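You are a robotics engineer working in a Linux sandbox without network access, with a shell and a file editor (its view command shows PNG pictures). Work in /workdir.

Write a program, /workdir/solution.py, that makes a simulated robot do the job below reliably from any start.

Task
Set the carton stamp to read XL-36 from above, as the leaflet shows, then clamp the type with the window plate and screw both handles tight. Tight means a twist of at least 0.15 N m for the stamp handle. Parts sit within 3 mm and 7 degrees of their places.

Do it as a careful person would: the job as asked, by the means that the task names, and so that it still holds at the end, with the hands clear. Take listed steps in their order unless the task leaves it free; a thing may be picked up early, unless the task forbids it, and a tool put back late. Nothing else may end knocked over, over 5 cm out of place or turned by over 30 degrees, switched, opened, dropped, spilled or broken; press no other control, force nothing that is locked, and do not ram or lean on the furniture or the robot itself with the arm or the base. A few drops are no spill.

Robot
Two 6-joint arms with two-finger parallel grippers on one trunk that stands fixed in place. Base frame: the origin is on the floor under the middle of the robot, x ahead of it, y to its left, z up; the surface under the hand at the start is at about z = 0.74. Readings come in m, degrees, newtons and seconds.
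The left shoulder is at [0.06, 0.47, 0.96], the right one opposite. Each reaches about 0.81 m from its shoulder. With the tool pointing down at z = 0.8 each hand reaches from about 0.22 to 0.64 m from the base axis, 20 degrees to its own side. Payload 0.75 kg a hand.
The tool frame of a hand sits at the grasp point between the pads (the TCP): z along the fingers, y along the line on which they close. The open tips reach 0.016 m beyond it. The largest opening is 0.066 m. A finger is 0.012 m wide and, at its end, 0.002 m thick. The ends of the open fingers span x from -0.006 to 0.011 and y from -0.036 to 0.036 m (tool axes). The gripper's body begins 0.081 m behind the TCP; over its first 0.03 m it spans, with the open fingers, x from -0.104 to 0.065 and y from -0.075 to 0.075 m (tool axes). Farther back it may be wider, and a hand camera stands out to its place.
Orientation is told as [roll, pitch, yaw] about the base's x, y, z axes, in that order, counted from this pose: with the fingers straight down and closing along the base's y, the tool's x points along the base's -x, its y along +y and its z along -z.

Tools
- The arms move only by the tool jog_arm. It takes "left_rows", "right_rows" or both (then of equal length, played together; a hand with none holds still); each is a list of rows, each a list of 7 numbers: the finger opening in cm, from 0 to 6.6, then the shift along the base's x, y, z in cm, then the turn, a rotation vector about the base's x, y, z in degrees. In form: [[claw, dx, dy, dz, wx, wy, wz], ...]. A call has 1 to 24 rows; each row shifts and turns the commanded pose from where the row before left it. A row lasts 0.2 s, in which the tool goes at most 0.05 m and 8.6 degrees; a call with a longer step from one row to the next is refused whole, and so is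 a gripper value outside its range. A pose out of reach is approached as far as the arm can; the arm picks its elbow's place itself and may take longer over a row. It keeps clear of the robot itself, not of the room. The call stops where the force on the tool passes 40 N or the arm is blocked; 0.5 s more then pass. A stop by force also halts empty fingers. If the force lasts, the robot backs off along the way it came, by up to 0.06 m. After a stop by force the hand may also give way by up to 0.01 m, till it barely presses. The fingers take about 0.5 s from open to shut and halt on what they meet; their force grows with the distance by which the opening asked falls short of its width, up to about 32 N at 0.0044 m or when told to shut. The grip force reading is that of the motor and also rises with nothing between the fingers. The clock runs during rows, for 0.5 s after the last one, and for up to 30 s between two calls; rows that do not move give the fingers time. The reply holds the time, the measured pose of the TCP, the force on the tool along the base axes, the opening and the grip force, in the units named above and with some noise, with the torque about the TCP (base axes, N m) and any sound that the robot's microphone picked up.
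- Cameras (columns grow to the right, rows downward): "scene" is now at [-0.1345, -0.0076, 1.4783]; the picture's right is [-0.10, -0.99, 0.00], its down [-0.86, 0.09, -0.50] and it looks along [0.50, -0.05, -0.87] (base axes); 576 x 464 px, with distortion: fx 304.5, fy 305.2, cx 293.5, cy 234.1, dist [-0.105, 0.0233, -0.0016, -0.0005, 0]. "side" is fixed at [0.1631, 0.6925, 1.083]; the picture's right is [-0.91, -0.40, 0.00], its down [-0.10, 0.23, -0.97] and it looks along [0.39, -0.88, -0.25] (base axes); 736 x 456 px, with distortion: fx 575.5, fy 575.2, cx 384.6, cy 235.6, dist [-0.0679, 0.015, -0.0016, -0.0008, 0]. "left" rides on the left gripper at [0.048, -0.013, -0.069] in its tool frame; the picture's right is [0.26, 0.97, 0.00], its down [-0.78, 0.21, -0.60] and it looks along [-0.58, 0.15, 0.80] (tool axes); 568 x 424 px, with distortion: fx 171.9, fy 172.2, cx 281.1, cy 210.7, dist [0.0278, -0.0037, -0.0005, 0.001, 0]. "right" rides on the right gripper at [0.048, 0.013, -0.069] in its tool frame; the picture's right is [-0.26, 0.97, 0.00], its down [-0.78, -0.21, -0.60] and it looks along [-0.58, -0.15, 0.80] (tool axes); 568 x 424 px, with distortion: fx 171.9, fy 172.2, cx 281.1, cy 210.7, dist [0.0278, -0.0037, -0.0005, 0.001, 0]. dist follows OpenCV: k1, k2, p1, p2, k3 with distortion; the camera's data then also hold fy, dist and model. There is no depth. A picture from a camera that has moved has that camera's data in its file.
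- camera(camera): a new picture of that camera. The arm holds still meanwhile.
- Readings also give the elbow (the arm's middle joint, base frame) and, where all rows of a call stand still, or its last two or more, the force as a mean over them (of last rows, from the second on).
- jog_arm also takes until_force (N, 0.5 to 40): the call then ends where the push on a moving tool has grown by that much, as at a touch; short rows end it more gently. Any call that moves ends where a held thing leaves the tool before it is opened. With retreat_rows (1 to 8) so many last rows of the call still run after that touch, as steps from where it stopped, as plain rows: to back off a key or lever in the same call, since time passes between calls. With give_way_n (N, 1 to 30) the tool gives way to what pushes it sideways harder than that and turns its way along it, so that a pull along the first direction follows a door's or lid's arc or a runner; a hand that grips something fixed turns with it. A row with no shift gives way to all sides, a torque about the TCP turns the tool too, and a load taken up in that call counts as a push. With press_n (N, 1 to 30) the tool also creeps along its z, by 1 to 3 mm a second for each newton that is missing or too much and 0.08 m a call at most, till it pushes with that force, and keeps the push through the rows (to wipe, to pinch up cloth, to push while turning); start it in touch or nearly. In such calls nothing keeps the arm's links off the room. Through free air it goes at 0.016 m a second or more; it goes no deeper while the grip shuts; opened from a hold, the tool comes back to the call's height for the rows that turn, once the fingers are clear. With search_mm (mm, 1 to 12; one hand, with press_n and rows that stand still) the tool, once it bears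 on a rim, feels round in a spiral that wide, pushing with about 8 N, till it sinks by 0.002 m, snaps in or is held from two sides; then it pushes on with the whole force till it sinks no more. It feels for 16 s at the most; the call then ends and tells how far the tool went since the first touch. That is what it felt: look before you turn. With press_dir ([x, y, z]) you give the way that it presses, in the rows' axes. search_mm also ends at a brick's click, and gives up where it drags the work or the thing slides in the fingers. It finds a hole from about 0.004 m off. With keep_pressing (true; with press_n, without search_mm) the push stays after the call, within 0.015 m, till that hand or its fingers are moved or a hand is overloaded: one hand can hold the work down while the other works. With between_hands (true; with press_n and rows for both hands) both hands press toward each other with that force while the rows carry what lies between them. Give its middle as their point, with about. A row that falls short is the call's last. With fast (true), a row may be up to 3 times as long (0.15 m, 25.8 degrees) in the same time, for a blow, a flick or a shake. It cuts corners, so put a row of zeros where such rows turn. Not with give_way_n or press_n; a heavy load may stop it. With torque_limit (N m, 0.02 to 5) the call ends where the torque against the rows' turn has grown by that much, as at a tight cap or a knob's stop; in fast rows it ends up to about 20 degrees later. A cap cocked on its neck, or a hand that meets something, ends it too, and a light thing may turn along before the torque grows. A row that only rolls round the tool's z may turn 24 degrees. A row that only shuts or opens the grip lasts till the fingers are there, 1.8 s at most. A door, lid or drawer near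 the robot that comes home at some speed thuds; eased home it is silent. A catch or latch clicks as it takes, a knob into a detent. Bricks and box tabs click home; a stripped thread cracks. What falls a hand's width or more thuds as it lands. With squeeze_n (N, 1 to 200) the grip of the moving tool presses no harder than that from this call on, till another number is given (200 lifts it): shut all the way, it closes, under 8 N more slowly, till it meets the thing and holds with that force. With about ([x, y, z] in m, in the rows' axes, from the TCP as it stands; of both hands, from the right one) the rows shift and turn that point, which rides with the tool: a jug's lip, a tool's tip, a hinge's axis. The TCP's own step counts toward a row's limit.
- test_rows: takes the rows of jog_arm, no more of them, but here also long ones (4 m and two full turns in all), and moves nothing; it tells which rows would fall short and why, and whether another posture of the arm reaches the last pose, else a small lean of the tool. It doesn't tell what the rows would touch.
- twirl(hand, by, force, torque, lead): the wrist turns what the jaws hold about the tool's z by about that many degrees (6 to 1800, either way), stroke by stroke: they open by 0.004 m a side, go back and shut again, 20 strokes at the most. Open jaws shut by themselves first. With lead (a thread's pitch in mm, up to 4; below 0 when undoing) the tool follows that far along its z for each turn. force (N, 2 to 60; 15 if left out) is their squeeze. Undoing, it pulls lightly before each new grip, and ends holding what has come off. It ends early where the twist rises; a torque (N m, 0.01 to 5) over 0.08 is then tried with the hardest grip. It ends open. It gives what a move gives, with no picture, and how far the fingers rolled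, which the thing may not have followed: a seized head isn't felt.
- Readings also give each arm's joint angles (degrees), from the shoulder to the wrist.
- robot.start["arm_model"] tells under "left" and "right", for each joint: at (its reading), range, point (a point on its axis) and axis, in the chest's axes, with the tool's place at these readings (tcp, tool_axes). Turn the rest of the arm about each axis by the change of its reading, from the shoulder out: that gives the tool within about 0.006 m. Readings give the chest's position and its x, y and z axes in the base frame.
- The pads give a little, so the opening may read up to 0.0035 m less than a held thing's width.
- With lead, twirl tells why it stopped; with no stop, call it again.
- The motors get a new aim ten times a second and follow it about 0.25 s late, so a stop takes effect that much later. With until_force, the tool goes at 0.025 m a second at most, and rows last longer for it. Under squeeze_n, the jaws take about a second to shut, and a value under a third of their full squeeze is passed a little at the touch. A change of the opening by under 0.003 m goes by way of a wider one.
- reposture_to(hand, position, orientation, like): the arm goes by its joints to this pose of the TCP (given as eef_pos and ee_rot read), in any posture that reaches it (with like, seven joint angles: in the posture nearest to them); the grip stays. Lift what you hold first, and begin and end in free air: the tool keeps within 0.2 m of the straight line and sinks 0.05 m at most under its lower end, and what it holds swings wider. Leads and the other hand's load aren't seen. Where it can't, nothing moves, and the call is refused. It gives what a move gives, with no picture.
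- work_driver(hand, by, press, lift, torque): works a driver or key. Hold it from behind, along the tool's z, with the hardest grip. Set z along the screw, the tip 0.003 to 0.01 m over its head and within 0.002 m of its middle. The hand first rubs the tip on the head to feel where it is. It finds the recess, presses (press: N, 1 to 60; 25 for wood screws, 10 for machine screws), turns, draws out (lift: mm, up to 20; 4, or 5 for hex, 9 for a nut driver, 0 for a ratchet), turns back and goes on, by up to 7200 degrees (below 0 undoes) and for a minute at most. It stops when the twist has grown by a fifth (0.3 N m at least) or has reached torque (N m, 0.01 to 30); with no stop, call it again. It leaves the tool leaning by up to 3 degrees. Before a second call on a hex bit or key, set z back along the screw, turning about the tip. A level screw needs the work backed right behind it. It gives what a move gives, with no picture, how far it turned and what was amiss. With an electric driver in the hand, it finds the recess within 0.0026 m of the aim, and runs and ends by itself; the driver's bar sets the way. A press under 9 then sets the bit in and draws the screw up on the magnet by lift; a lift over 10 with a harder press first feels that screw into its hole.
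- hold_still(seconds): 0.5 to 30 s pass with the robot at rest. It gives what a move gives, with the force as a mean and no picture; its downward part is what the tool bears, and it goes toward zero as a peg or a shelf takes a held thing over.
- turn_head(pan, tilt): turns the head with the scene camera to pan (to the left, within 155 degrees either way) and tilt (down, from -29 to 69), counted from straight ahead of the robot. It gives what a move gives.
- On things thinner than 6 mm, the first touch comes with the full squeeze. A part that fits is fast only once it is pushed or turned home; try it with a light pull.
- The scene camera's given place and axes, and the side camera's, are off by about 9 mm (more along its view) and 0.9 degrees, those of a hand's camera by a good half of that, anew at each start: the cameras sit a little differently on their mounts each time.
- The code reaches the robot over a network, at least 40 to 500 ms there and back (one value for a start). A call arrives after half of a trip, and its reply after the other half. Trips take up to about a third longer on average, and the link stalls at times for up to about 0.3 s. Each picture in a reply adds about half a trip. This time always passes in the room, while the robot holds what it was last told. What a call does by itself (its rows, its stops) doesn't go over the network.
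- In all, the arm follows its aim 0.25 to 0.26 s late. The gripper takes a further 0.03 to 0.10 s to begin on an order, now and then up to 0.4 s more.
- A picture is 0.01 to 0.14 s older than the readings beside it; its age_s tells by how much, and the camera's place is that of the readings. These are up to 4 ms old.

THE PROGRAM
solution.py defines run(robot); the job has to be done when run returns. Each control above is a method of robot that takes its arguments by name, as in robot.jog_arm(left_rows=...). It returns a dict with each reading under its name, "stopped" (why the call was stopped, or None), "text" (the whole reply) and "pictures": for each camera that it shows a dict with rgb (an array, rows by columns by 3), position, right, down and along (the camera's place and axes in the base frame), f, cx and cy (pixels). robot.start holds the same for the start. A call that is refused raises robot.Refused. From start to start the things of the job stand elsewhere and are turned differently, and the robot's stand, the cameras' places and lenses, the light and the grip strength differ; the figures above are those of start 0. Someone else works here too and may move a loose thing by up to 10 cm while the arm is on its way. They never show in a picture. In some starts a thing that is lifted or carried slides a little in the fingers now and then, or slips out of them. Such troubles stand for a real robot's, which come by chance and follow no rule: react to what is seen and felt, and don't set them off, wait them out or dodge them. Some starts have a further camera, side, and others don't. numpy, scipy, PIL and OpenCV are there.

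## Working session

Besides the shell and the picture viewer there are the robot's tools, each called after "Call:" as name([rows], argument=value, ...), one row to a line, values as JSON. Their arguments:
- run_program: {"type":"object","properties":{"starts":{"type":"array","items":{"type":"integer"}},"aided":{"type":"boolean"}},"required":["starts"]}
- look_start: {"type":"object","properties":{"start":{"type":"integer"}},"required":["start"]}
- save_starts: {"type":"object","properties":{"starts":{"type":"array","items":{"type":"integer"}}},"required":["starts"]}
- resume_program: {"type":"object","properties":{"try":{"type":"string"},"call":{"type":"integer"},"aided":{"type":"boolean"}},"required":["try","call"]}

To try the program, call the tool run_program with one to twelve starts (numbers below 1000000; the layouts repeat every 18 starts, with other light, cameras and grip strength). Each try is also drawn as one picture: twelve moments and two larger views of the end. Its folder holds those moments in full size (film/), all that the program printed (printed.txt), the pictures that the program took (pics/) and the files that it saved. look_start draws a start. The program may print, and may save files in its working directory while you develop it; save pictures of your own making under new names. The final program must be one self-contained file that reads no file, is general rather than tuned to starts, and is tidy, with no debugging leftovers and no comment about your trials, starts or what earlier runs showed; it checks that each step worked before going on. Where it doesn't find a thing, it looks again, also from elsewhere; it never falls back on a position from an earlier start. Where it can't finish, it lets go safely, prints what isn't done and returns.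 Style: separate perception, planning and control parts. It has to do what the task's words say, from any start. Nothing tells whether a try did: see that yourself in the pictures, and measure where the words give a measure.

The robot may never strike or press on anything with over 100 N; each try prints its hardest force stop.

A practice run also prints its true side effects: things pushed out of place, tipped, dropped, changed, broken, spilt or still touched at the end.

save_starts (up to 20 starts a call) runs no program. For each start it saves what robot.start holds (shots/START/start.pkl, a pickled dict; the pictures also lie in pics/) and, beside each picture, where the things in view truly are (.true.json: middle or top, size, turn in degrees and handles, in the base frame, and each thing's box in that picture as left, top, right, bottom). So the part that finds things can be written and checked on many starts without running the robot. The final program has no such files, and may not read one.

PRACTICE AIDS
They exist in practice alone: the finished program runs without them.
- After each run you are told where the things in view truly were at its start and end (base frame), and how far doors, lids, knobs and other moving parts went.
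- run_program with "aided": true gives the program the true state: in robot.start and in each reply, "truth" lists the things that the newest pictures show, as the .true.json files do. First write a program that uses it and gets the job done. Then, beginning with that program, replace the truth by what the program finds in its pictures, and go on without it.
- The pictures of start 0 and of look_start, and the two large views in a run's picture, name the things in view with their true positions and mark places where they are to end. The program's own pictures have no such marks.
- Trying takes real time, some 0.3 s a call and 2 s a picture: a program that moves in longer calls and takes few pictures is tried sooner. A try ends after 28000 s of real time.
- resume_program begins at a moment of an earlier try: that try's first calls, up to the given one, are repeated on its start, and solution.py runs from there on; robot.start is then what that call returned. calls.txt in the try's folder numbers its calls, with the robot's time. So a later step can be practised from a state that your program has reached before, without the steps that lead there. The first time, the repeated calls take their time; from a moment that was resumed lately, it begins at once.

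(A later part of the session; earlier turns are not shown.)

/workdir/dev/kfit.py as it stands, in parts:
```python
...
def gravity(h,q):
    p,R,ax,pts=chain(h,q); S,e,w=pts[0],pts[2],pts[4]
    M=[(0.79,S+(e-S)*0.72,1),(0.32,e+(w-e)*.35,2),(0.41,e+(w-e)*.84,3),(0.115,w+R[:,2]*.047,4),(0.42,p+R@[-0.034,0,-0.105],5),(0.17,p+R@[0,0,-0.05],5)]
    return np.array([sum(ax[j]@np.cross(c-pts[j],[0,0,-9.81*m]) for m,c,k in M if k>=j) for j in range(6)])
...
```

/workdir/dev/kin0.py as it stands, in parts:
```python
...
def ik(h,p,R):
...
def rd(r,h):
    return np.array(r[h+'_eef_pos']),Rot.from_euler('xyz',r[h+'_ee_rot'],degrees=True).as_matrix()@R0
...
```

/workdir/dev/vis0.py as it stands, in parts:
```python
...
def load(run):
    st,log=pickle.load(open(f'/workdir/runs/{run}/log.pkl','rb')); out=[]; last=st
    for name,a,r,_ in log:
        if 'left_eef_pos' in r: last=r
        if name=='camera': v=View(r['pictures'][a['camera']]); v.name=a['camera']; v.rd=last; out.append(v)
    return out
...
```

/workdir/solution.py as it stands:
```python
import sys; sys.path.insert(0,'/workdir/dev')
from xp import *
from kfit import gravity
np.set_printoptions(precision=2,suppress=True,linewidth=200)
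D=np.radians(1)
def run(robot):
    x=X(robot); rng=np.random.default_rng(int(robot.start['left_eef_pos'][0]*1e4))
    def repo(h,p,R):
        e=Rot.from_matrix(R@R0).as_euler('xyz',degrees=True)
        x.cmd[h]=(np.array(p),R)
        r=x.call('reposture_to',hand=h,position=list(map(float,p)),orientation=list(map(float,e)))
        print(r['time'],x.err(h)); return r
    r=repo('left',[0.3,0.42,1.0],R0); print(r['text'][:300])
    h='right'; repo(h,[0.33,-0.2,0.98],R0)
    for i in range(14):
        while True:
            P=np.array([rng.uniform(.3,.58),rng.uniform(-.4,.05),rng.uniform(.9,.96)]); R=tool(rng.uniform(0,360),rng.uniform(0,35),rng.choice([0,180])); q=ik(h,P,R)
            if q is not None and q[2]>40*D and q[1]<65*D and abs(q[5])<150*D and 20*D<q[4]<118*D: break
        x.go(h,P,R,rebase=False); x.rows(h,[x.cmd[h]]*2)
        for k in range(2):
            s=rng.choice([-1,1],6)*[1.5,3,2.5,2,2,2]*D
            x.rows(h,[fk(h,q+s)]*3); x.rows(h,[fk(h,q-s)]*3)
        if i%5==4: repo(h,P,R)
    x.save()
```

```bash
cd /workdir; cat > tmp/an4.py <<'E'
import sys; sys.path.insert(0,'/workdir/dev')
from kfit import *
import pickle
import matplotlib; matplotlib.use('Agg'); import matplotlib.pyplot as plt
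E
python tmp/an4.py 2>&1 | tail -1; cat > tmp/an4.py <<'E'
import sys; sys.path.insert(0,'/workdir/dev')
from kfit import *
import pickle
np.set_printoptions(precision=3,suppress=True,linewidth=220)
for s in range(3):
    st,log=pickle.load(open(f'runs/009_start{s}/log.pkl','rb'))
    h='right'; U=[];G=[];S=[];Q=[]; last=None;prevq=None
    for n,k,r,c in log[1:]:
        q=ik(h,*rd(r,h)); qc=ik(h,*c[h])
        if n=='jog_arm' and len(k['right_rows'])<=8 and prevq is not None and np.all(abs(q-prevq)>1*D) and np.all(abs(q-prevq)<7*D) and np.allclose(k['right_rows'][-1][1:],0):
            U.append((qc-q)/D); G.append(gravity(h,q)); S.append(np.sign(q-prevq)); Q.append(q)
        prevq=q
    U,G,S,Q=map(np.array,(U,G,S,Q)); print('start',s,len(U))
    for j in range(6):
        for name,A in (('s,g',np.c_[S[:,j],G[:,j]]),('s,g,s|g|,1',np.c_[S[:,j],G[:,j],S[:,j]*abs(G[:,j]),np.ones(len(U))])):
            c=np.linalg.lstsq(A,U[:,j],rcond=1e-4)[0]; print(j,name,c,'rms',np.std(U[:,j]-A@c).round(3),'g',G[:,j].min().round(2),G[:,j].max().round(2),end=' | ')
        print()
E
python tmp/an4.py
```

```text
ModuleNotFoundError: No module named 'matplotlib'
start 0 42
0 s,g [0.026 0.   ] rms 0.135 g 0.0 0.0 | 0 s,g,s|g|,1 [0.026 0.    0.    0.014] rms 0.135 g 0.0 0.0 | 
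1 s,g [ 0.675 -0.15 ] rms 0.22 g 3.03 8.04 | 1 s,g,s|g|,1 [ 0.25  -0.1    0.072 -0.3  ] rms 0.188 g 3.03 8.04 | 
2 s,g [ 0.306 -0.157] rms 0.301 g 2.51 3.7 | 2 s,g,s|g|,1 [ 1.256 -0.331 -0.301  0.543] rms 0.284 g 2.51 3.7 | 
3 s,g [ 0.158 -0.534] rms 0.151 g -0.46 0.24 | 3 s,g,s|g|,1 [ 0.172 -0.554 -0.104 -0.006] rms 0.15 g -0.46 0.24 | 
4 s,g [ 0.099 -0.188] rms 0.224 g -0.25 0.32 | 4 s,g,s|g|,1 [ 0.173 -0.17  -0.659 -0.016] rms 0.216 g -0.25 0.32 | 
5 s,g [ 0.166 -2.399] rms 0.176 g -0.02 0.01 | 5 s,g,s|g|,1 [  0.247   2.86  -17.883  -0.03 ] rms 0.164 g -0.02 0.01 | 
start 1 41
0 s,g [0.054 0.   ] rms 0.175 g 0.0 0.0 | 0 s,g,s|g|,1 [0.055 0.    0.    0.005] rms 0.175 g 0.0 0.0 | 
1 s,g [ 0.803 -0.16 ] rms 0.456 g 4.45 8.45 | 1 s,g,s|g|,1 [ 0.076 -0.234  0.106  0.523] rms 0.424 g 4.45 8.45 | 
2 s,g [ 0.454 -0.134] rms 0.746 g 2.63 3.51 | 2 s,g,s|g|,1 [ 0.702 -0.021 -0.078 -0.355] rms 0.746 g 2.63 3.51 | 
3 s,g [ 0.152 -0.684] rms 0.144 g -0.41 0.21 | 3 s,g,s|g|,1 [ 0.16  -0.71  -0.056 -0.02 ] rms 0.143 g -0.41 0.21 | 
4 s,g [0.179 0.473] rms 0.41 g -0.36 0.11 | 4 s,g,s|g|,1 [ 0.227  0.838 -0.417  0.09 ] rms 0.405 g -0.36 0.11 | 
5 s,g [ 0.128 -9.801] rms 0.191 g -0.02 0.02 | 5 s,g,s|g|,1 [ 0.148 -9.96  -2.913 -0.006] rms 0.19 g -0.02 0.02 | 
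start 2 41
0 s,g [0.005 0.   ] rms 0.105 g 0.0 0.0 | 0 s,g,s|g|,1 [0.004 0.    0.    0.006] rms 0.105 g 0.0 0.0 | 
1 s,g [ 0.801 -0.15 ] rms 0.199 g 4.6 8.56 | 1 s,g,s|g|,1 [ 0.159 -0.089  0.091 -0.441] rms 0.163 g 4.6 8.56 | 
2 s,g [ 0.367 -0.169] rms 0.301 g 2.61 3.47 | 2 s,g,s|g|,1 [ 0.772 -0.076 -0.124 -0.305] rms 0.3 g 2.61 3.47 | 
3 s,g [ 0.166 -0.541] rms 0.162 g -0.33 0.52 | 3 s,g,s|g|,1 [ 0.151 -0.554  0.088 -0.019] rms 0.161 g -0.33 0.52 | 
4 s,g [ 0.15  -0.922] rms 0.195 g -0.35 0.23 | 4 s,g,s|g|,1 [ 0.141 -0.682  0.031  0.075] rms 0.192 g -0.35 0.23 | 
5 s,g [0.117 1.881] rms 0.176 g -0.01 0.02 | 5 s,g,s|g|,1 [ 0.1    3.161  3.203 -0.017] rms 0.175 g -0.01 0.02 | 
```

```bash
cd /workdir; cat > tmp/an5.py <<'E'
import sys; sys.path.insert(0,'/workdir/dev')
from kfit import *
import pickle
np.set_printoptions(precision=2,suppress=True,linewidth=220,formatter={'float':lambda x:f'{x:6.2f}'})
for s in [2]:
    st,log=pickle.load(open(f'runs/009_start{s}/log.pkl','rb'))
    h='right'; prevq=None
    for n,k,r,c in log[1:50]:
        q=ik(h,*rd(r,h)); qc=ik(h,*c[h]); g=gravity(h,q)
        if prevq is not None: print(n[:3],len(k.get('right_rows',[])),'u',(qc-q)/D+g*[0,.15,.15,.55,.55,0],'dq',(q-prevq)/D,'q2 %.0f g1 %.1f'%(q[2]/D,g[1]))
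        prevq=q
E
python tmp/an5.py
```

```text
jog 21 u [ -0.06   0.92  -0.42  -0.40   0.11  -0.10] dq [ -4.52  35.64 -50.83 -22.18  14.99 -134.10] q2 47 g1 8.3
jog 2 u [ -0.08   0.87  -0.33  -0.30   0.07  -0.10] dq [  0.02   0.05  -0.09  -0.10   0.04   0.00] q2 47 g1 8.3
jog 3 u [ -0.05  -0.69  -0.36   0.10  -0.18   0.10] dq [  1.47  -1.44  -2.45   1.58  -1.71   1.80] q2 44 g1 8.3
jog 4 u [  0.10   1.40  -0.60  -0.35   0.61  -0.32] dq [ -3.15   3.91   5.21  -3.53   3.13  -3.58] q2 50 g1 8.3
jog 4 u [ -0.08  -0.79  -0.17  -0.35  -0.22   0.06] dq [  3.18  -3.82  -5.40  -0.00  -3.09   3.62] q2 44 g1 8.3
jog 4 u [ -0.04   1.01   0.21   0.13   0.25  -0.12] dq [ -3.04   4.21   4.60   3.50   3.44  -3.82] q2 49 g1 8.4
jog 8 u [ -0.01  -0.89   0.63   0.23  -0.40  -0.30] dq [  1.21 -17.81  26.70  24.77 -11.10 -41.71] q2 75 g1 7.0
jog 2 u [ -0.04  -0.76   0.43   0.07  -0.32  -0.39] dq [  0.02  -0.13   0.20   0.16  -0.09   0.09] q2 76 g1 7.0
jog 3 u [ -0.01  -0.96   0.75   0.23  -0.62  -0.12] dq [  1.47  -2.84   2.19   1.82  -1.68   1.73] q2 78 g1 6.8
jog 3 u [  0.13   0.81  -0.64  -0.14   0.30  -0.08] dq [ -3.14   4.28  -3.62  -3.59   3.05  -4.05] q2 74 g1 7.1
jog 3 u [  0.17  -0.84   0.32  -0.26  -0.08  -0.03] dq [ -0.04  -4.40   4.04   0.11  -3.60  -0.04] q2 78 g1 6.8
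jog 3 u [ -0.06   0.83  -0.87   0.07   0.42   0.44] dq [  3.24   4.38  -3.82   3.64   3.48   3.52] q2 74 g1 7.1
jog 24 u [ -3.14   2.10  -2.97 -14.20  -1.57  74.96] dq [ -6.27   3.02  -4.38 -27.13  -2.77 148.47] q2 70 g1 7.6
jog 12 u [ -0.04   0.82  -0.50  -0.17   0.04   0.15] dq [ -3.09   1.29  -2.48 -13.91  -1.68  74.81] q2 68 g1 7.6
jog 2 u [ -0.02   0.85  -0.51  -0.17   0.14   0.18] dq [ -0.02  -0.03   0.01  -0.00  -0.10  -0.03] q2 68 g1 7.6
jog 3 u [  0.06   1.23  -0.27   0.37   0.32  -0.03] dq [ -1.59   2.64   2.25   1.45  -2.20   2.21] q2 70 g1 7.7
jog 4 u [  0.05  -0.72  -0.57  -0.31   0.14  -0.14] dq [  3.02  -4.07  -4.68  -3.29   4.21  -3.89] q2 65 g1 7.6
jog 4 u [  0.01   0.80  -0.46  -0.15   0.00   0.24] dq [ -2.96   4.52  -0.12  -0.16   0.10   3.62] q2 65 g1 7.8
jog 4 u [  0.02  -0.97   0.53  -0.03  -0.24  -0.24] dq [  2.99  -4.27   4.01   3.86  -3.73  -3.52] q2 69 g1 7.6
jog 24 u [ -6.19  -3.76   6.75  10.96   0.21 -51.46] dq [-20.84  -9.07  20.80  36.54   0.86 -175.21] q2 90 g1 6.5
jog 7 u [ -0.19  -0.66   0.35   0.35   0.02  -0.36] dq [ -6.00  -3.18   6.36  10.58   0.10 -51.10] q2 96 g1 6.0
jog 2 u [ -0.19  -0.60   0.25   0.34   0.06  -0.35] dq [  0.01  -0.07   0.11   0.00  -0.04  -0.00] q2 96 g1 6.0
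jog 3 u [  0.06  -0.74  -0.55  -0.01  -0.06   0.13] dq [ -1.75  -2.86  -1.68  -1.64  -1.84   1.52] q2 95 g1 5.9
jog 4 u [  0.09   0.56   0.30   0.16   0.06  -0.01] dq [  2.97   4.70   4.10   3.82   3.80  -3.86] q2 99 g1 5.9
jog 3 u [ -0.07   0.42  -0.25  -0.08  -0.02  -0.11] dq [ -2.84   0.17  -4.43  -3.75   0.11   4.10] q2 94 g1 6.1
jog 3 u [  0.05  -0.89   0.49   0.06  -0.03  -0.13] dq [  2.88  -4.74   4.28   3.84  -3.97  -3.98] q2 99 g1 5.8
jog 20 u [  0.06  -0.75   0.45  -0.20  -0.08   0.08] dq [ 36.83  -6.78   4.74 -20.36 -16.25 165.48] q2 103 g1 5.6
jog 2 u [  0.08  -0.70   0.38  -0.04  -0.02   0.02] dq [ -0.02  -0.06   0.07  -0.15  -0.06   0.06] q2 103 g1 5.6
jog 3 u [ -0.07  -0.70  -0.29   0.08   0.03   0.02] dq [  1.65  -3.02  -1.81   1.87   1.96  -2.01] q2 102 g1 5.4
jog 4 u [ -0.16   0.57   0.54  -0.20  -0.04  -0.04] dq [ -2.91   4.75   4.12  -3.71  -3.96   4.06] q2 106 g1 5.6
jog 3 u [ -0.10   0.49   0.52   0.06  -0.05  -0.53] dq [  2.94   0.08   0.02  -0.26   0.01  -3.51] q2 106 g1 5.6
jog 4 u [  0.12  -0.79  -0.32  -0.01   0.24   0.20] dq [ -3.22  -4.74  -4.12   4.06   3.74   3.27] q2 102 g1 5.4
rep 0 u [  0.22   0.64   0.58  -0.34  -0.21   0.19] dq [  1.41   1.58   1.59  -1.66  -1.56  -1.99] q2 103 g1 5.5
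jog 12 u [  0.18   0.97  -0.56  -0.43   0.34  -0.22] dq [  7.80  33.55 -45.28  -7.38  35.61 -63.30] q2 58 g1 8.1
jog 2 u [  0.19   0.93  -0.50  -0.42   0.32  -0.21] dq [ -0.00   0.04  -0.07  -0.00   0.03  -0.01] q2 58 g1 8.2
jog 3 u [  0.03   1.08   0.23  -0.26   0.31   0.18] dq [  1.65   2.86   1.75  -2.15   1.96   1.61] q2 60 g1 8.2
jog 4 u [  0.14  -0.80  -0.36  -0.05  -0.10   0.05] dq [ -3.11  -4.12  -4.38   3.76  -3.52  -3.87] q2 55 g1 8.2
jog 4 u [  0.05   1.22  -0.18   0.02   0.40   0.04] dq [  0.09   3.99   4.79  -0.07  -0.54   4.00] q2 60 g1 8.2
jog 4 u [  0.11  -0.98   0.10  -0.15  -0.13   0.00] dq [  2.94  -3.81  -5.25  -3.80   4.55  -3.96] q2 55 g1 8.1
jog 16 u [  0.13  -0.81   0.40   0.10  -0.06   0.31] dq [-38.75  -9.93  17.77  23.32   0.59  62.92] q2 73 g1 7.3
jog 2 u [  0.11  -0.75   0.34   0.00  -0.02   0.28] dq [  0.01  -0.06   0.06   0.10  -0.05   0.03] q2 73 g1 7.3
jog 3 u [  0.12  -0.68   0.27  -0.17  -0.00   0.45] dq [  1.50  -3.10   2.58  -1.82  -2.00   1.84] q2 75 g1 7.1
jog 3 u [  0.08   0.93  -0.66   0.25   0.26  -0.10] dq [ -2.96   4.43  -4.08   3.55   3.71  -3.45] q2 71 g1 7.4
jog 3 u [  0.07   0.89  -0.57   0.25   0.21  -0.12] dq [  0.01   0.04  -0.09   0.00   0.05   0.02] q2 71 g1 7.4
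jog 3 u [  0.02  -0.90   0.63  -0.27  -0.20   0.52] dq [  3.05  -4.26   3.81  -3.46  -3.56   3.36] q2 75 g1 7.1
jog 4 u [  0.02   0.61  -0.16  -0.05  -0.19  -0.43] dq [  4.73   9.90 -11.17  -6.01  -4.94 -16.78] q2 64 g1 7.9
jog 2 u [ -0.02   0.42   0.10   0.03  -0.18  -0.19] dq [  0.05   0.19  -0.26  -0.08  -0.02  -0.24] q2 63 g1 7.9
jog 3 u [ -0.09   0.64  -0.16   0.08   0.09   0.21] dq [ -1.43   2.81  -2.24   1.94  -2.26   1.60] q2 61 g1 8.1
```

Call:
save_starts(starts=[100,101,102,103,104,105,106,107,5000,5001,5002,5003])

```text
shots/100: start.pkl, pics/000_scene.true.json, pics/000_right.true.json, pics/000_left.true.json, pics/000_side.true.json
shots/101: start.pkl, pics/000_scene.true.json, pics/000_right.true.json, pics/000_left.true.json, pics/000_side.true.json
shots/102: start.pkl, pics/000_scene.true.json, pics/000_right.true.json, pics/000_left.true.json, pics/000_side.true.json
shots/103: start.pkl, pics/000_scene.true.json, pics/000_right.true.json, pics/000_left.true.json, pics/000_side.true.json
shots/104: start.pkl, pics/000_scene.true.json, pics/000_right.true.json, pics/000_left.true.json, pics/000_side.true.json
shots/105: start.pkl, pics/000_scene.true.json, pics/000_right.true.json, pics/000_left.true.json, pics/000_side.true.json
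shots/106: start.pkl, pics/000_scene.true.json, pics/000_right.true.json, pics/000_left.true.json, pics/000_side.true.json
shots/107: start.pkl, pics/000_scene.true.json, pics/000_right.true.json, pics/000_left.true.json, pics/000_side.true.json
shots/5000: start.pkl, pics/000_scene.true.json, pics/000_right.true.json, pics/000_left.true.json, pics/000_side.true.json
shots/5001: start.pkl, pics/000_scene.true.json, pics/000_right.true.json, pics/000_left.true.json, pics/000_side.true.json
shots/5002: start.pkl, pics/000_scene.true.json, pics/000_right.true.json, pics/000_left.true.json, pics/000_side.true.json
shots/5003: start.pkl, pics/000_scene.true.json, pics/000_right.true.json, pics/000_left.true.json, pics/000_side.true.json
```

```bash
cd /workdir; python - <<'E'
import pickle,glob,numpy as np,cv2
ims=[]
for s in list(range(18))+[100,101,102,103,104,105,106,107,5000,5001,5002,5003]:
    st=pickle.load(open(f'shots/{s}/start.pkl','rb')); c=st['pictures']['scene']
    print(s,st['chest position'],st['head pan, tilt'],st['left_eef_pos'],st['right_eef_pos'],np.round(c['position'],3),round(c['f']),list(st['pictures'])[3:],st['pictures']['left']['rgb'].shape[:2],round(st['pictures']['left']['f']),round(st['pictures']['right']['f']))
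    if s>=100: ims.append(cv2.resize(c['rgb'][...,::-1],(432,348),interpolation=cv2.INTER_AREA))
cv2.imwrite('tmp/a.png',np.vstack([np.hstack(ims[i:i+4]) for i in range(0,12,4)]))
E
```

```text
0 [-0.0001, -0.0, 0.9599] [-6.0, 60.1] [0.3913, 0.1435, 0.9654] [0.3271, -0.1325, 1.0534] [-0.134 -0.008  1.478] 304 ['side'] (424, 568) 172 172
1 [-0.0001, -0.0, 0.9602] [-2.1, 47.4] [0.2787, 0.0762, 1.0846] [0.369, -0.1946, 1.014] [-0.119 -0.003  1.496] 279 ['side'] (424, 568) 172 172
2 [0.0001, 0.0001, 0.9599] [-19.2, 60.6] [0.3314, 0.1201, 1.0309] [0.2604, -0.1254, 1.0864] [-0.139 -0.024  1.478] 279 ['side'] (424, 568) 172 172
3 [-0.0001, 0.0002, 0.9602] [-25.5, 44.7] [0.288, 0.0022, 1.0486] [0.3334, -0.3506, 1.0245] [-0.125 -0.039  1.5  ] 271 ['side'] (424, 568) 172 172
4 [-0.0002, -0.0, 0.96] [-6.6, 46.6] [0.3497, 0.0399, 1.0208] [0.4548, -0.3654, 1.0414] [-0.119 -0.01   1.498] 302 ['side'] (424, 568) 172 172
5 [0.0002, 0.0001, 0.96] [-3.6, 42.0] [0.283, 0.0558, 1.0532] [0.3882, -0.364, 1.0491] [-0.114 -0.006  1.505] 265 ['side'] (424, 568) 172 172
6 [-0.0001, -0.0001, 0.9599] [5.6, 49.3] [0.2713, 0.0988, 1.0831] [0.378, -0.175, 0.9978] [-0.122  0.008  1.493] 317 ['side'] (424, 568) 172 172
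7 [-0.0, 0.0001, 0.9601] [-9.9, 44.5] [0.3474, 0.0544, 0.9648] [0.417, -0.3339, 1.0727] [-0.118 -0.016  1.501] 341 ['side'] (424, 568) 172 172
8 [-0.0001, -0.0001, 0.96] [-13.9, 56.1] [0.2703, 0.1014, 1.0648] [0.3993, -0.2554, 1.0411] [-0.131 -0.019  1.484] 256 ['side'] (424, 568) 172 172
9 [0.0, -0.0, 0.96] [-14.0, 46.2] [0.3474, 0.0576, 0.9648] [0.4045, -0.2267, 0.9962] [-0.12  -0.022  1.498] 287 ['side'] (424, 568) 172 172
10 [0.0, 0.0, 0.9599] [-11.6, 53.3] [0.3451, 0.0687, 1.0159] [0.3609, -0.2088, 1.0346] [-0.127 -0.016  1.488] 281 ['side'] (424, 568) 172 172
11 [0.0001, 0.0001, 0.9601] [4.4, 52.6] [0.344, 0.0766, 0.9654] [0.3773, -0.1772, 1.0009] [-0.125  0.006  1.488] 275 ['side'] (424, 568) 172 172
12 [0.0, 0.0001, 0.9599] [-16.0, 58.7] [0.3339, 0.1142, 1.0416] [0.3236, -0.1409, 1.0069] [-0.135 -0.021  1.48 ] 284 ['side'] (424, 568) 172 172
13 [0.0, 0.0001, 0.96] [1.9, 46.6] [0.3432, 0.0778, 0.9648] [0.3556, -0.2187, 1.0607] [-0.118  0.003  1.498] 319 ['side'] (424, 568) 172 172
14 [0.0001, -0.0001, 0.9599] [-4.2, 46.3] [0.3188, 0.1522, 1.0616] [0.3133, -0.1633, 1.0658] [-0.118 -0.006  1.498] 338 ['side'] (424, 568) 172 172
15 [-0.0, -0.0, 0.9601] [-11.4, 57.9] [0.3391, 0.0979, 1.0375] [0.3573, -0.2883, 1.082] [-0.133 -0.015  1.481] 289 ['side'] (424, 568) 172 172
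16 [-0.0, 0.0, 0.96] [3.4, 60.1] [0.3427, 0.0834, 0.9975] [0.3842, -0.1606, 0.9656] [-0.134  0.004  1.478] 308 ['side'] (424, 568) 172 172
17 [0.0, -0.0001, 0.9599] [-6.0, 59.4] [0.3381, 0.1, 1.0329] [0.3649, -0.2017, 1.0132] [-0.134 -0.008  1.479] 288 ['side'] (424, 568) 172 172
100 [-0.0, 0.0001, 0.96] [11.0, 57.1] [0.344, 0.0738, 0.9649] [0.4029, -0.3383, 1.022] [-0.132  0.015  1.482] 266 ['side'] (424, 568) 172 172
101 [0.0001, -0.0001, 0.9601] [-12.0, 51.9] [0.2767, 0.0837, 1.0531] [0.3455, -0.2348, 1.0827] [-0.126 -0.017  1.49 ] 326 ['side'] (424, 568) 172 172
102 [-0.0001, 0.0, 0.9599] [-9.4, 42.5] [0.2626, 0.1209, 1.0715] [0.3803, -0.1704, 0.9871] [-0.116 -0.015  1.504] 294 ['side'] (424, 568) 172 172
103 [-0.0, -0.0, 0.9601] [-9.8, 62.7] [0.347, 0.0568, 0.9644] [0.3536, -0.2224, 1.0694] [-0.139 -0.012  1.475] 254 ['side'] (424, 568) 172 172
104 [0.0001, -0.0001, 0.96] [3.5, 59.7] [0.2772, 0.0802, 1.0555] [0.3283, -0.1288, 1.0529] [-0.134  0.005  1.479] 337 ['side'] (424, 568) 172 172
105 [0.0, -0.0, 0.9598] [-4.2, 45.3] [0.2772, 0.0829, 1.0504] [0.3673, -0.2694, 1.0279] [-0.117 -0.007  1.5  ] 254 ['side'] (424, 568) 172 172
106 [-0.0002, 0.0, 0.9601] [-9.4, 46.8] [0.2795, 0.0735, 1.0555] [0.3122, -0.1633, 1.063] [-0.12  -0.014  1.497] 256 ['side'] (424, 568) 172 172
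107 [0.0001, 0.0, 0.9599] [0.0, 45.7] [0.2845, 0.0466, 1.0581] [0.3066, -0.1748, 1.086] [-0.117 -0.     1.499] 315 ['side'] (424, 568) 172 172
5000 [-0.0, -0.0, 0.96] [1.2, 55.4] [0.3274, 0.1321, 1.0153] [0.3554, -0.2191, 1.0275] [-0.128  0.002  1.484] 278 ['side'] (424, 568) 172 172
5001 [-0.0002, -0.0, 0.9599] [-5.1, 46.5] [0.2814, 0.0664, 1.0523] [0.4483, -0.38, 1.0306] [-0.118 -0.008  1.498] 326 ['side'] (424, 568) 172 172
5002 [0.0001, 0.0001, 0.96] [-12.2, 39.9] [0.265, 0.1158, 1.086] [0.3589, -0.2112, 0.9929] [-0.114 -0.02   1.508] 262 ['side'] (424, 568) 172 172
5003 [-0.0001, 0.0001, 0.9601] [-17.7, 51.6] [0.3355, 0.1088, 1.011] [0.3419, -0.2392, 1.0306] [-0.128 -0.025  1.49 ] 252 ['side'] (424, 568) 172 172
```

View /workdir/tmp/a.png

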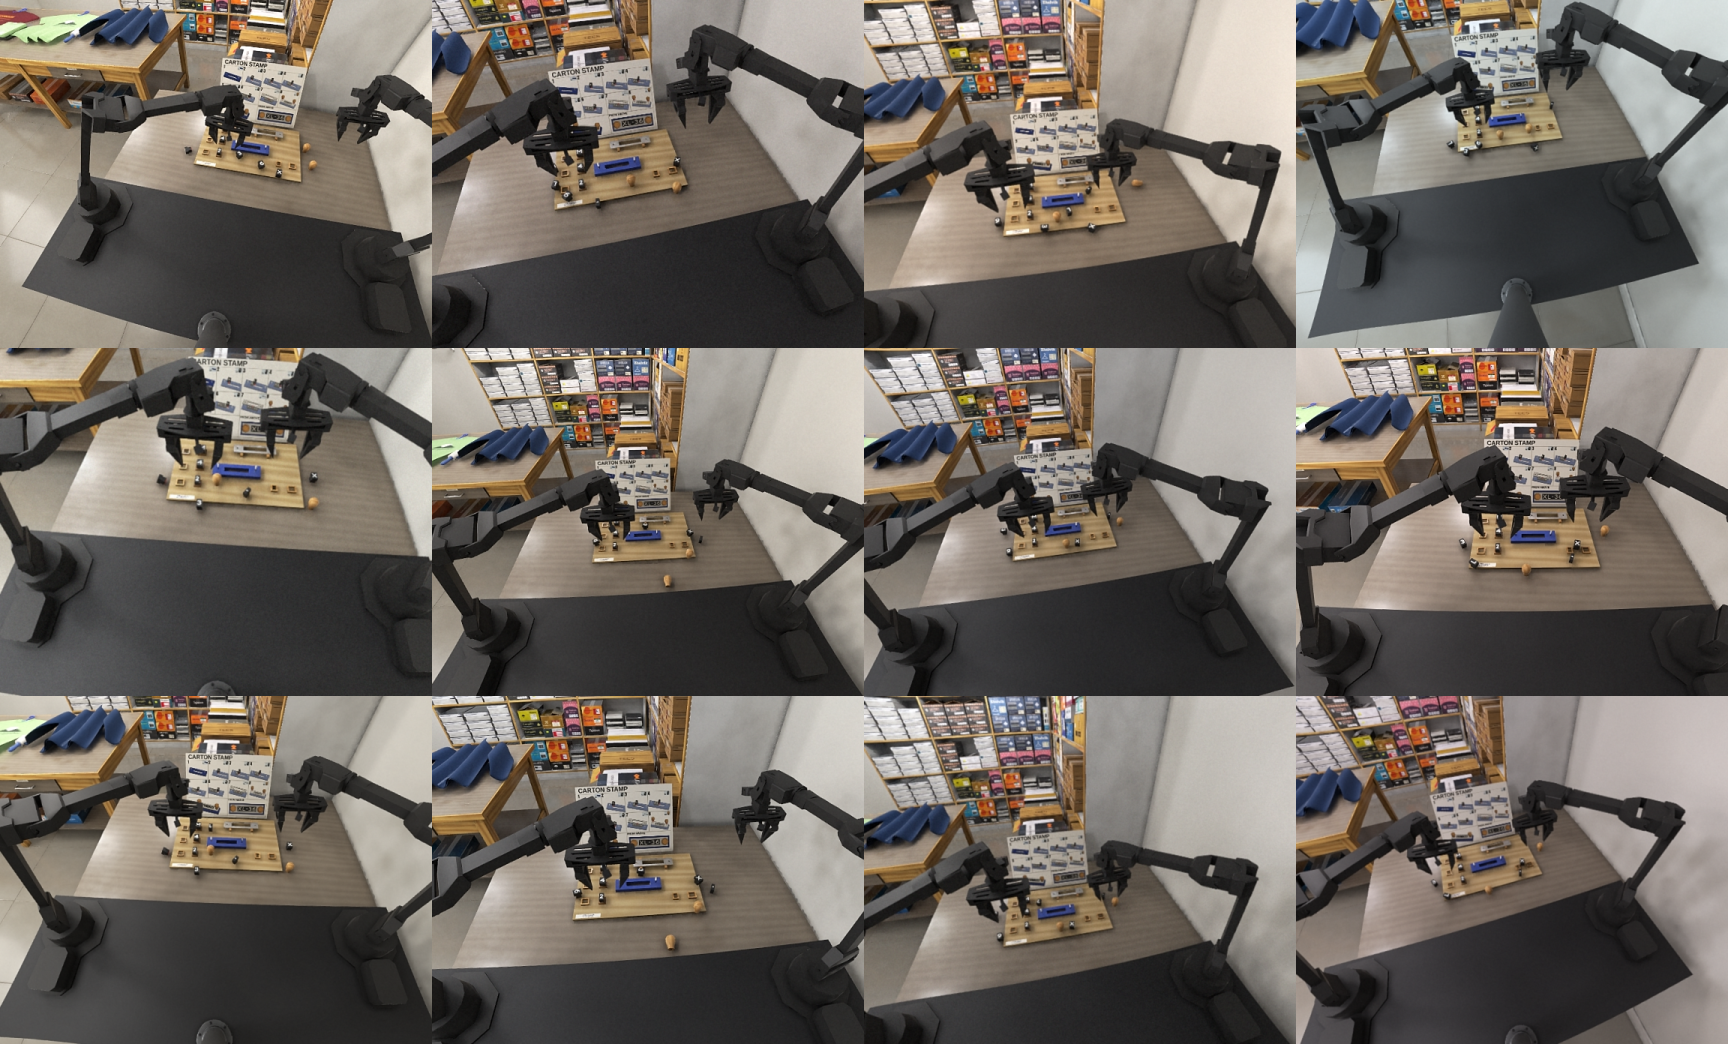

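```bash
cd /workdir
grep -l "15.5\|finger" tmp/*.py; cat tmp/geo7.py; python - <<'E'
import pickle
st=pickle.load(open('/workdir/shots/0/start.pkl','rb')); print({k:v for k,v in st['pictures']['right'].items() if k!='rgb'})
E
```

```text
tmp/geo1.py
tmp/geo2.py
tmp/geo3.py
tmp/geo4.py
tmp/geo5.py
import sys; sys.path.insert(0,'/workdir/dev')
from vis0 import *
from kfit import *
from scipy.spatial import ConvexHull
np.set_printoptions(precision=2,suppress=True,linewidth=160)
K=pickle.load(open('/workdir/tmp/K0.pkl','rb'))
ws=[v for v in load('007_start0') if v.name!='side'][4:]
ws=[v for v in ws if v.rd[v.name+'_width']>0.01]
V0=np.array([(-4,0,16),(9,0,16),(-4,2,16),(9,2,16),(-17,2,-25),(19,2,-25),(-17,19,-25),(19,19,-25)],float)
EDG=[(0,1),(2,3),(0,2),(1,3),(0,4),(1,5),(2,6),(3,7)]
def setcam(v,x):
    tc,Rc=cam_nom(v.name); k=K[v.name]; v.R=rv(k[9:12])@Rc; v.t=tc+k[6:9]+x[24+(3 if v.name=='left' else 0):][:3]/1e3
def verts(x,v,s):
    V=x[:24].reshape(8,3)/1e3; return np.c_[V[:,0],s*(V[:,1]+v.rd[v.name+'_width']/2),V[:,2]]
x0=np.r_[V0.ravel(),np.zeros(6)]; x=x0.copy(); sig=np.r_[np.tile([3,.3,.05],2),np.tile([3,1,.05],2),np.tile([5,5,.01],4),.3,.3,4,.3,.3,4]
for rng in (8,5,3,2,1.5):
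    obs=[]
    for v in ws:
        setcam(v,x)
        for s in(-1,1):
            V=verts(x,v,s); C=v.cam(V); hv=list(ConvexHull(C[:,:2]/C[:,2:]).vertices)
            for a,b in zip(hv,hv[1:]+hv[:1]):
                if min(a,b)>=4: continue
                I,F=sample_edges(v,[(V[a],V[b])],3)
                if not len(F): continue
                P=V[a]+(V[b]-V[a])*F[:,None]; k=P[:,2]>-.018; F=F[k];P=P[k]
                if not len(F): continue
                T=np.tile((V[b]-V[a])/np.linalg.norm(V[b]-V[a]),(len(F),1)); obs.append((v,s,a,b,F,*search(v,P,T,rng)))
    def res(x):
        o=[]
        for v,s,a,b,F,q,n,w in obs:
            setcam(v,x); V=verts(x,v,s); o.append(((v.proj(V[a]+(V[b]-V[a])*F[:,None])-q)*n).sum(1)*np.sqrt(w))
        return np.concatenate(o)
    x=least_squares(lambda x:np.r_[res(x)/(.2*rng),(x-x0)/sig*.5],x,loss='cauchy').x
    print(np.median(abs(res(x))))
print(x[:24].reshape(8,3),x[24:]); print(sorted(set((min(o[2:4]),max(o[2:4])) for o in obs)))
out=[]
for v in [ws[0],ws[3],ws[5],ws[8]]:
    setcam(v,x); E=[(verts(x,v,s)[a],verts(x,v,s)[b]) for s in(-1,1) for a,b in EDG]
    v.rgb=(255*(v.rgb/255.)**.6).astype(np.uint8)
    out.append(draw(v,E,[((9,9,9),(10,10,10))],2)[250:700,150:1000])
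cv2.imwrite('/workdir/tmp/a.png',np.vstack([np.hstack(out[:2]),np.hstack(out[2:])]))
{'position': array([ 0.2801, -0.1195,  1.1227]), 'right': array([ 0.2505,  0.9681, -0.0133]), 'down': array([ 0.784 , -0.1947,  0.5895]), 'along': array([ 0.5681, -0.1581, -0.8077]), 'f': 171.9, 'cx': 281.1, 'cy': 210.7, 'fy': 172.2, 'dist': array([ 0.0278, -0.0037, -0.0005,  0.001 ,  0.    ]), 'model': 'radial', 'age_s': 0.046}
```

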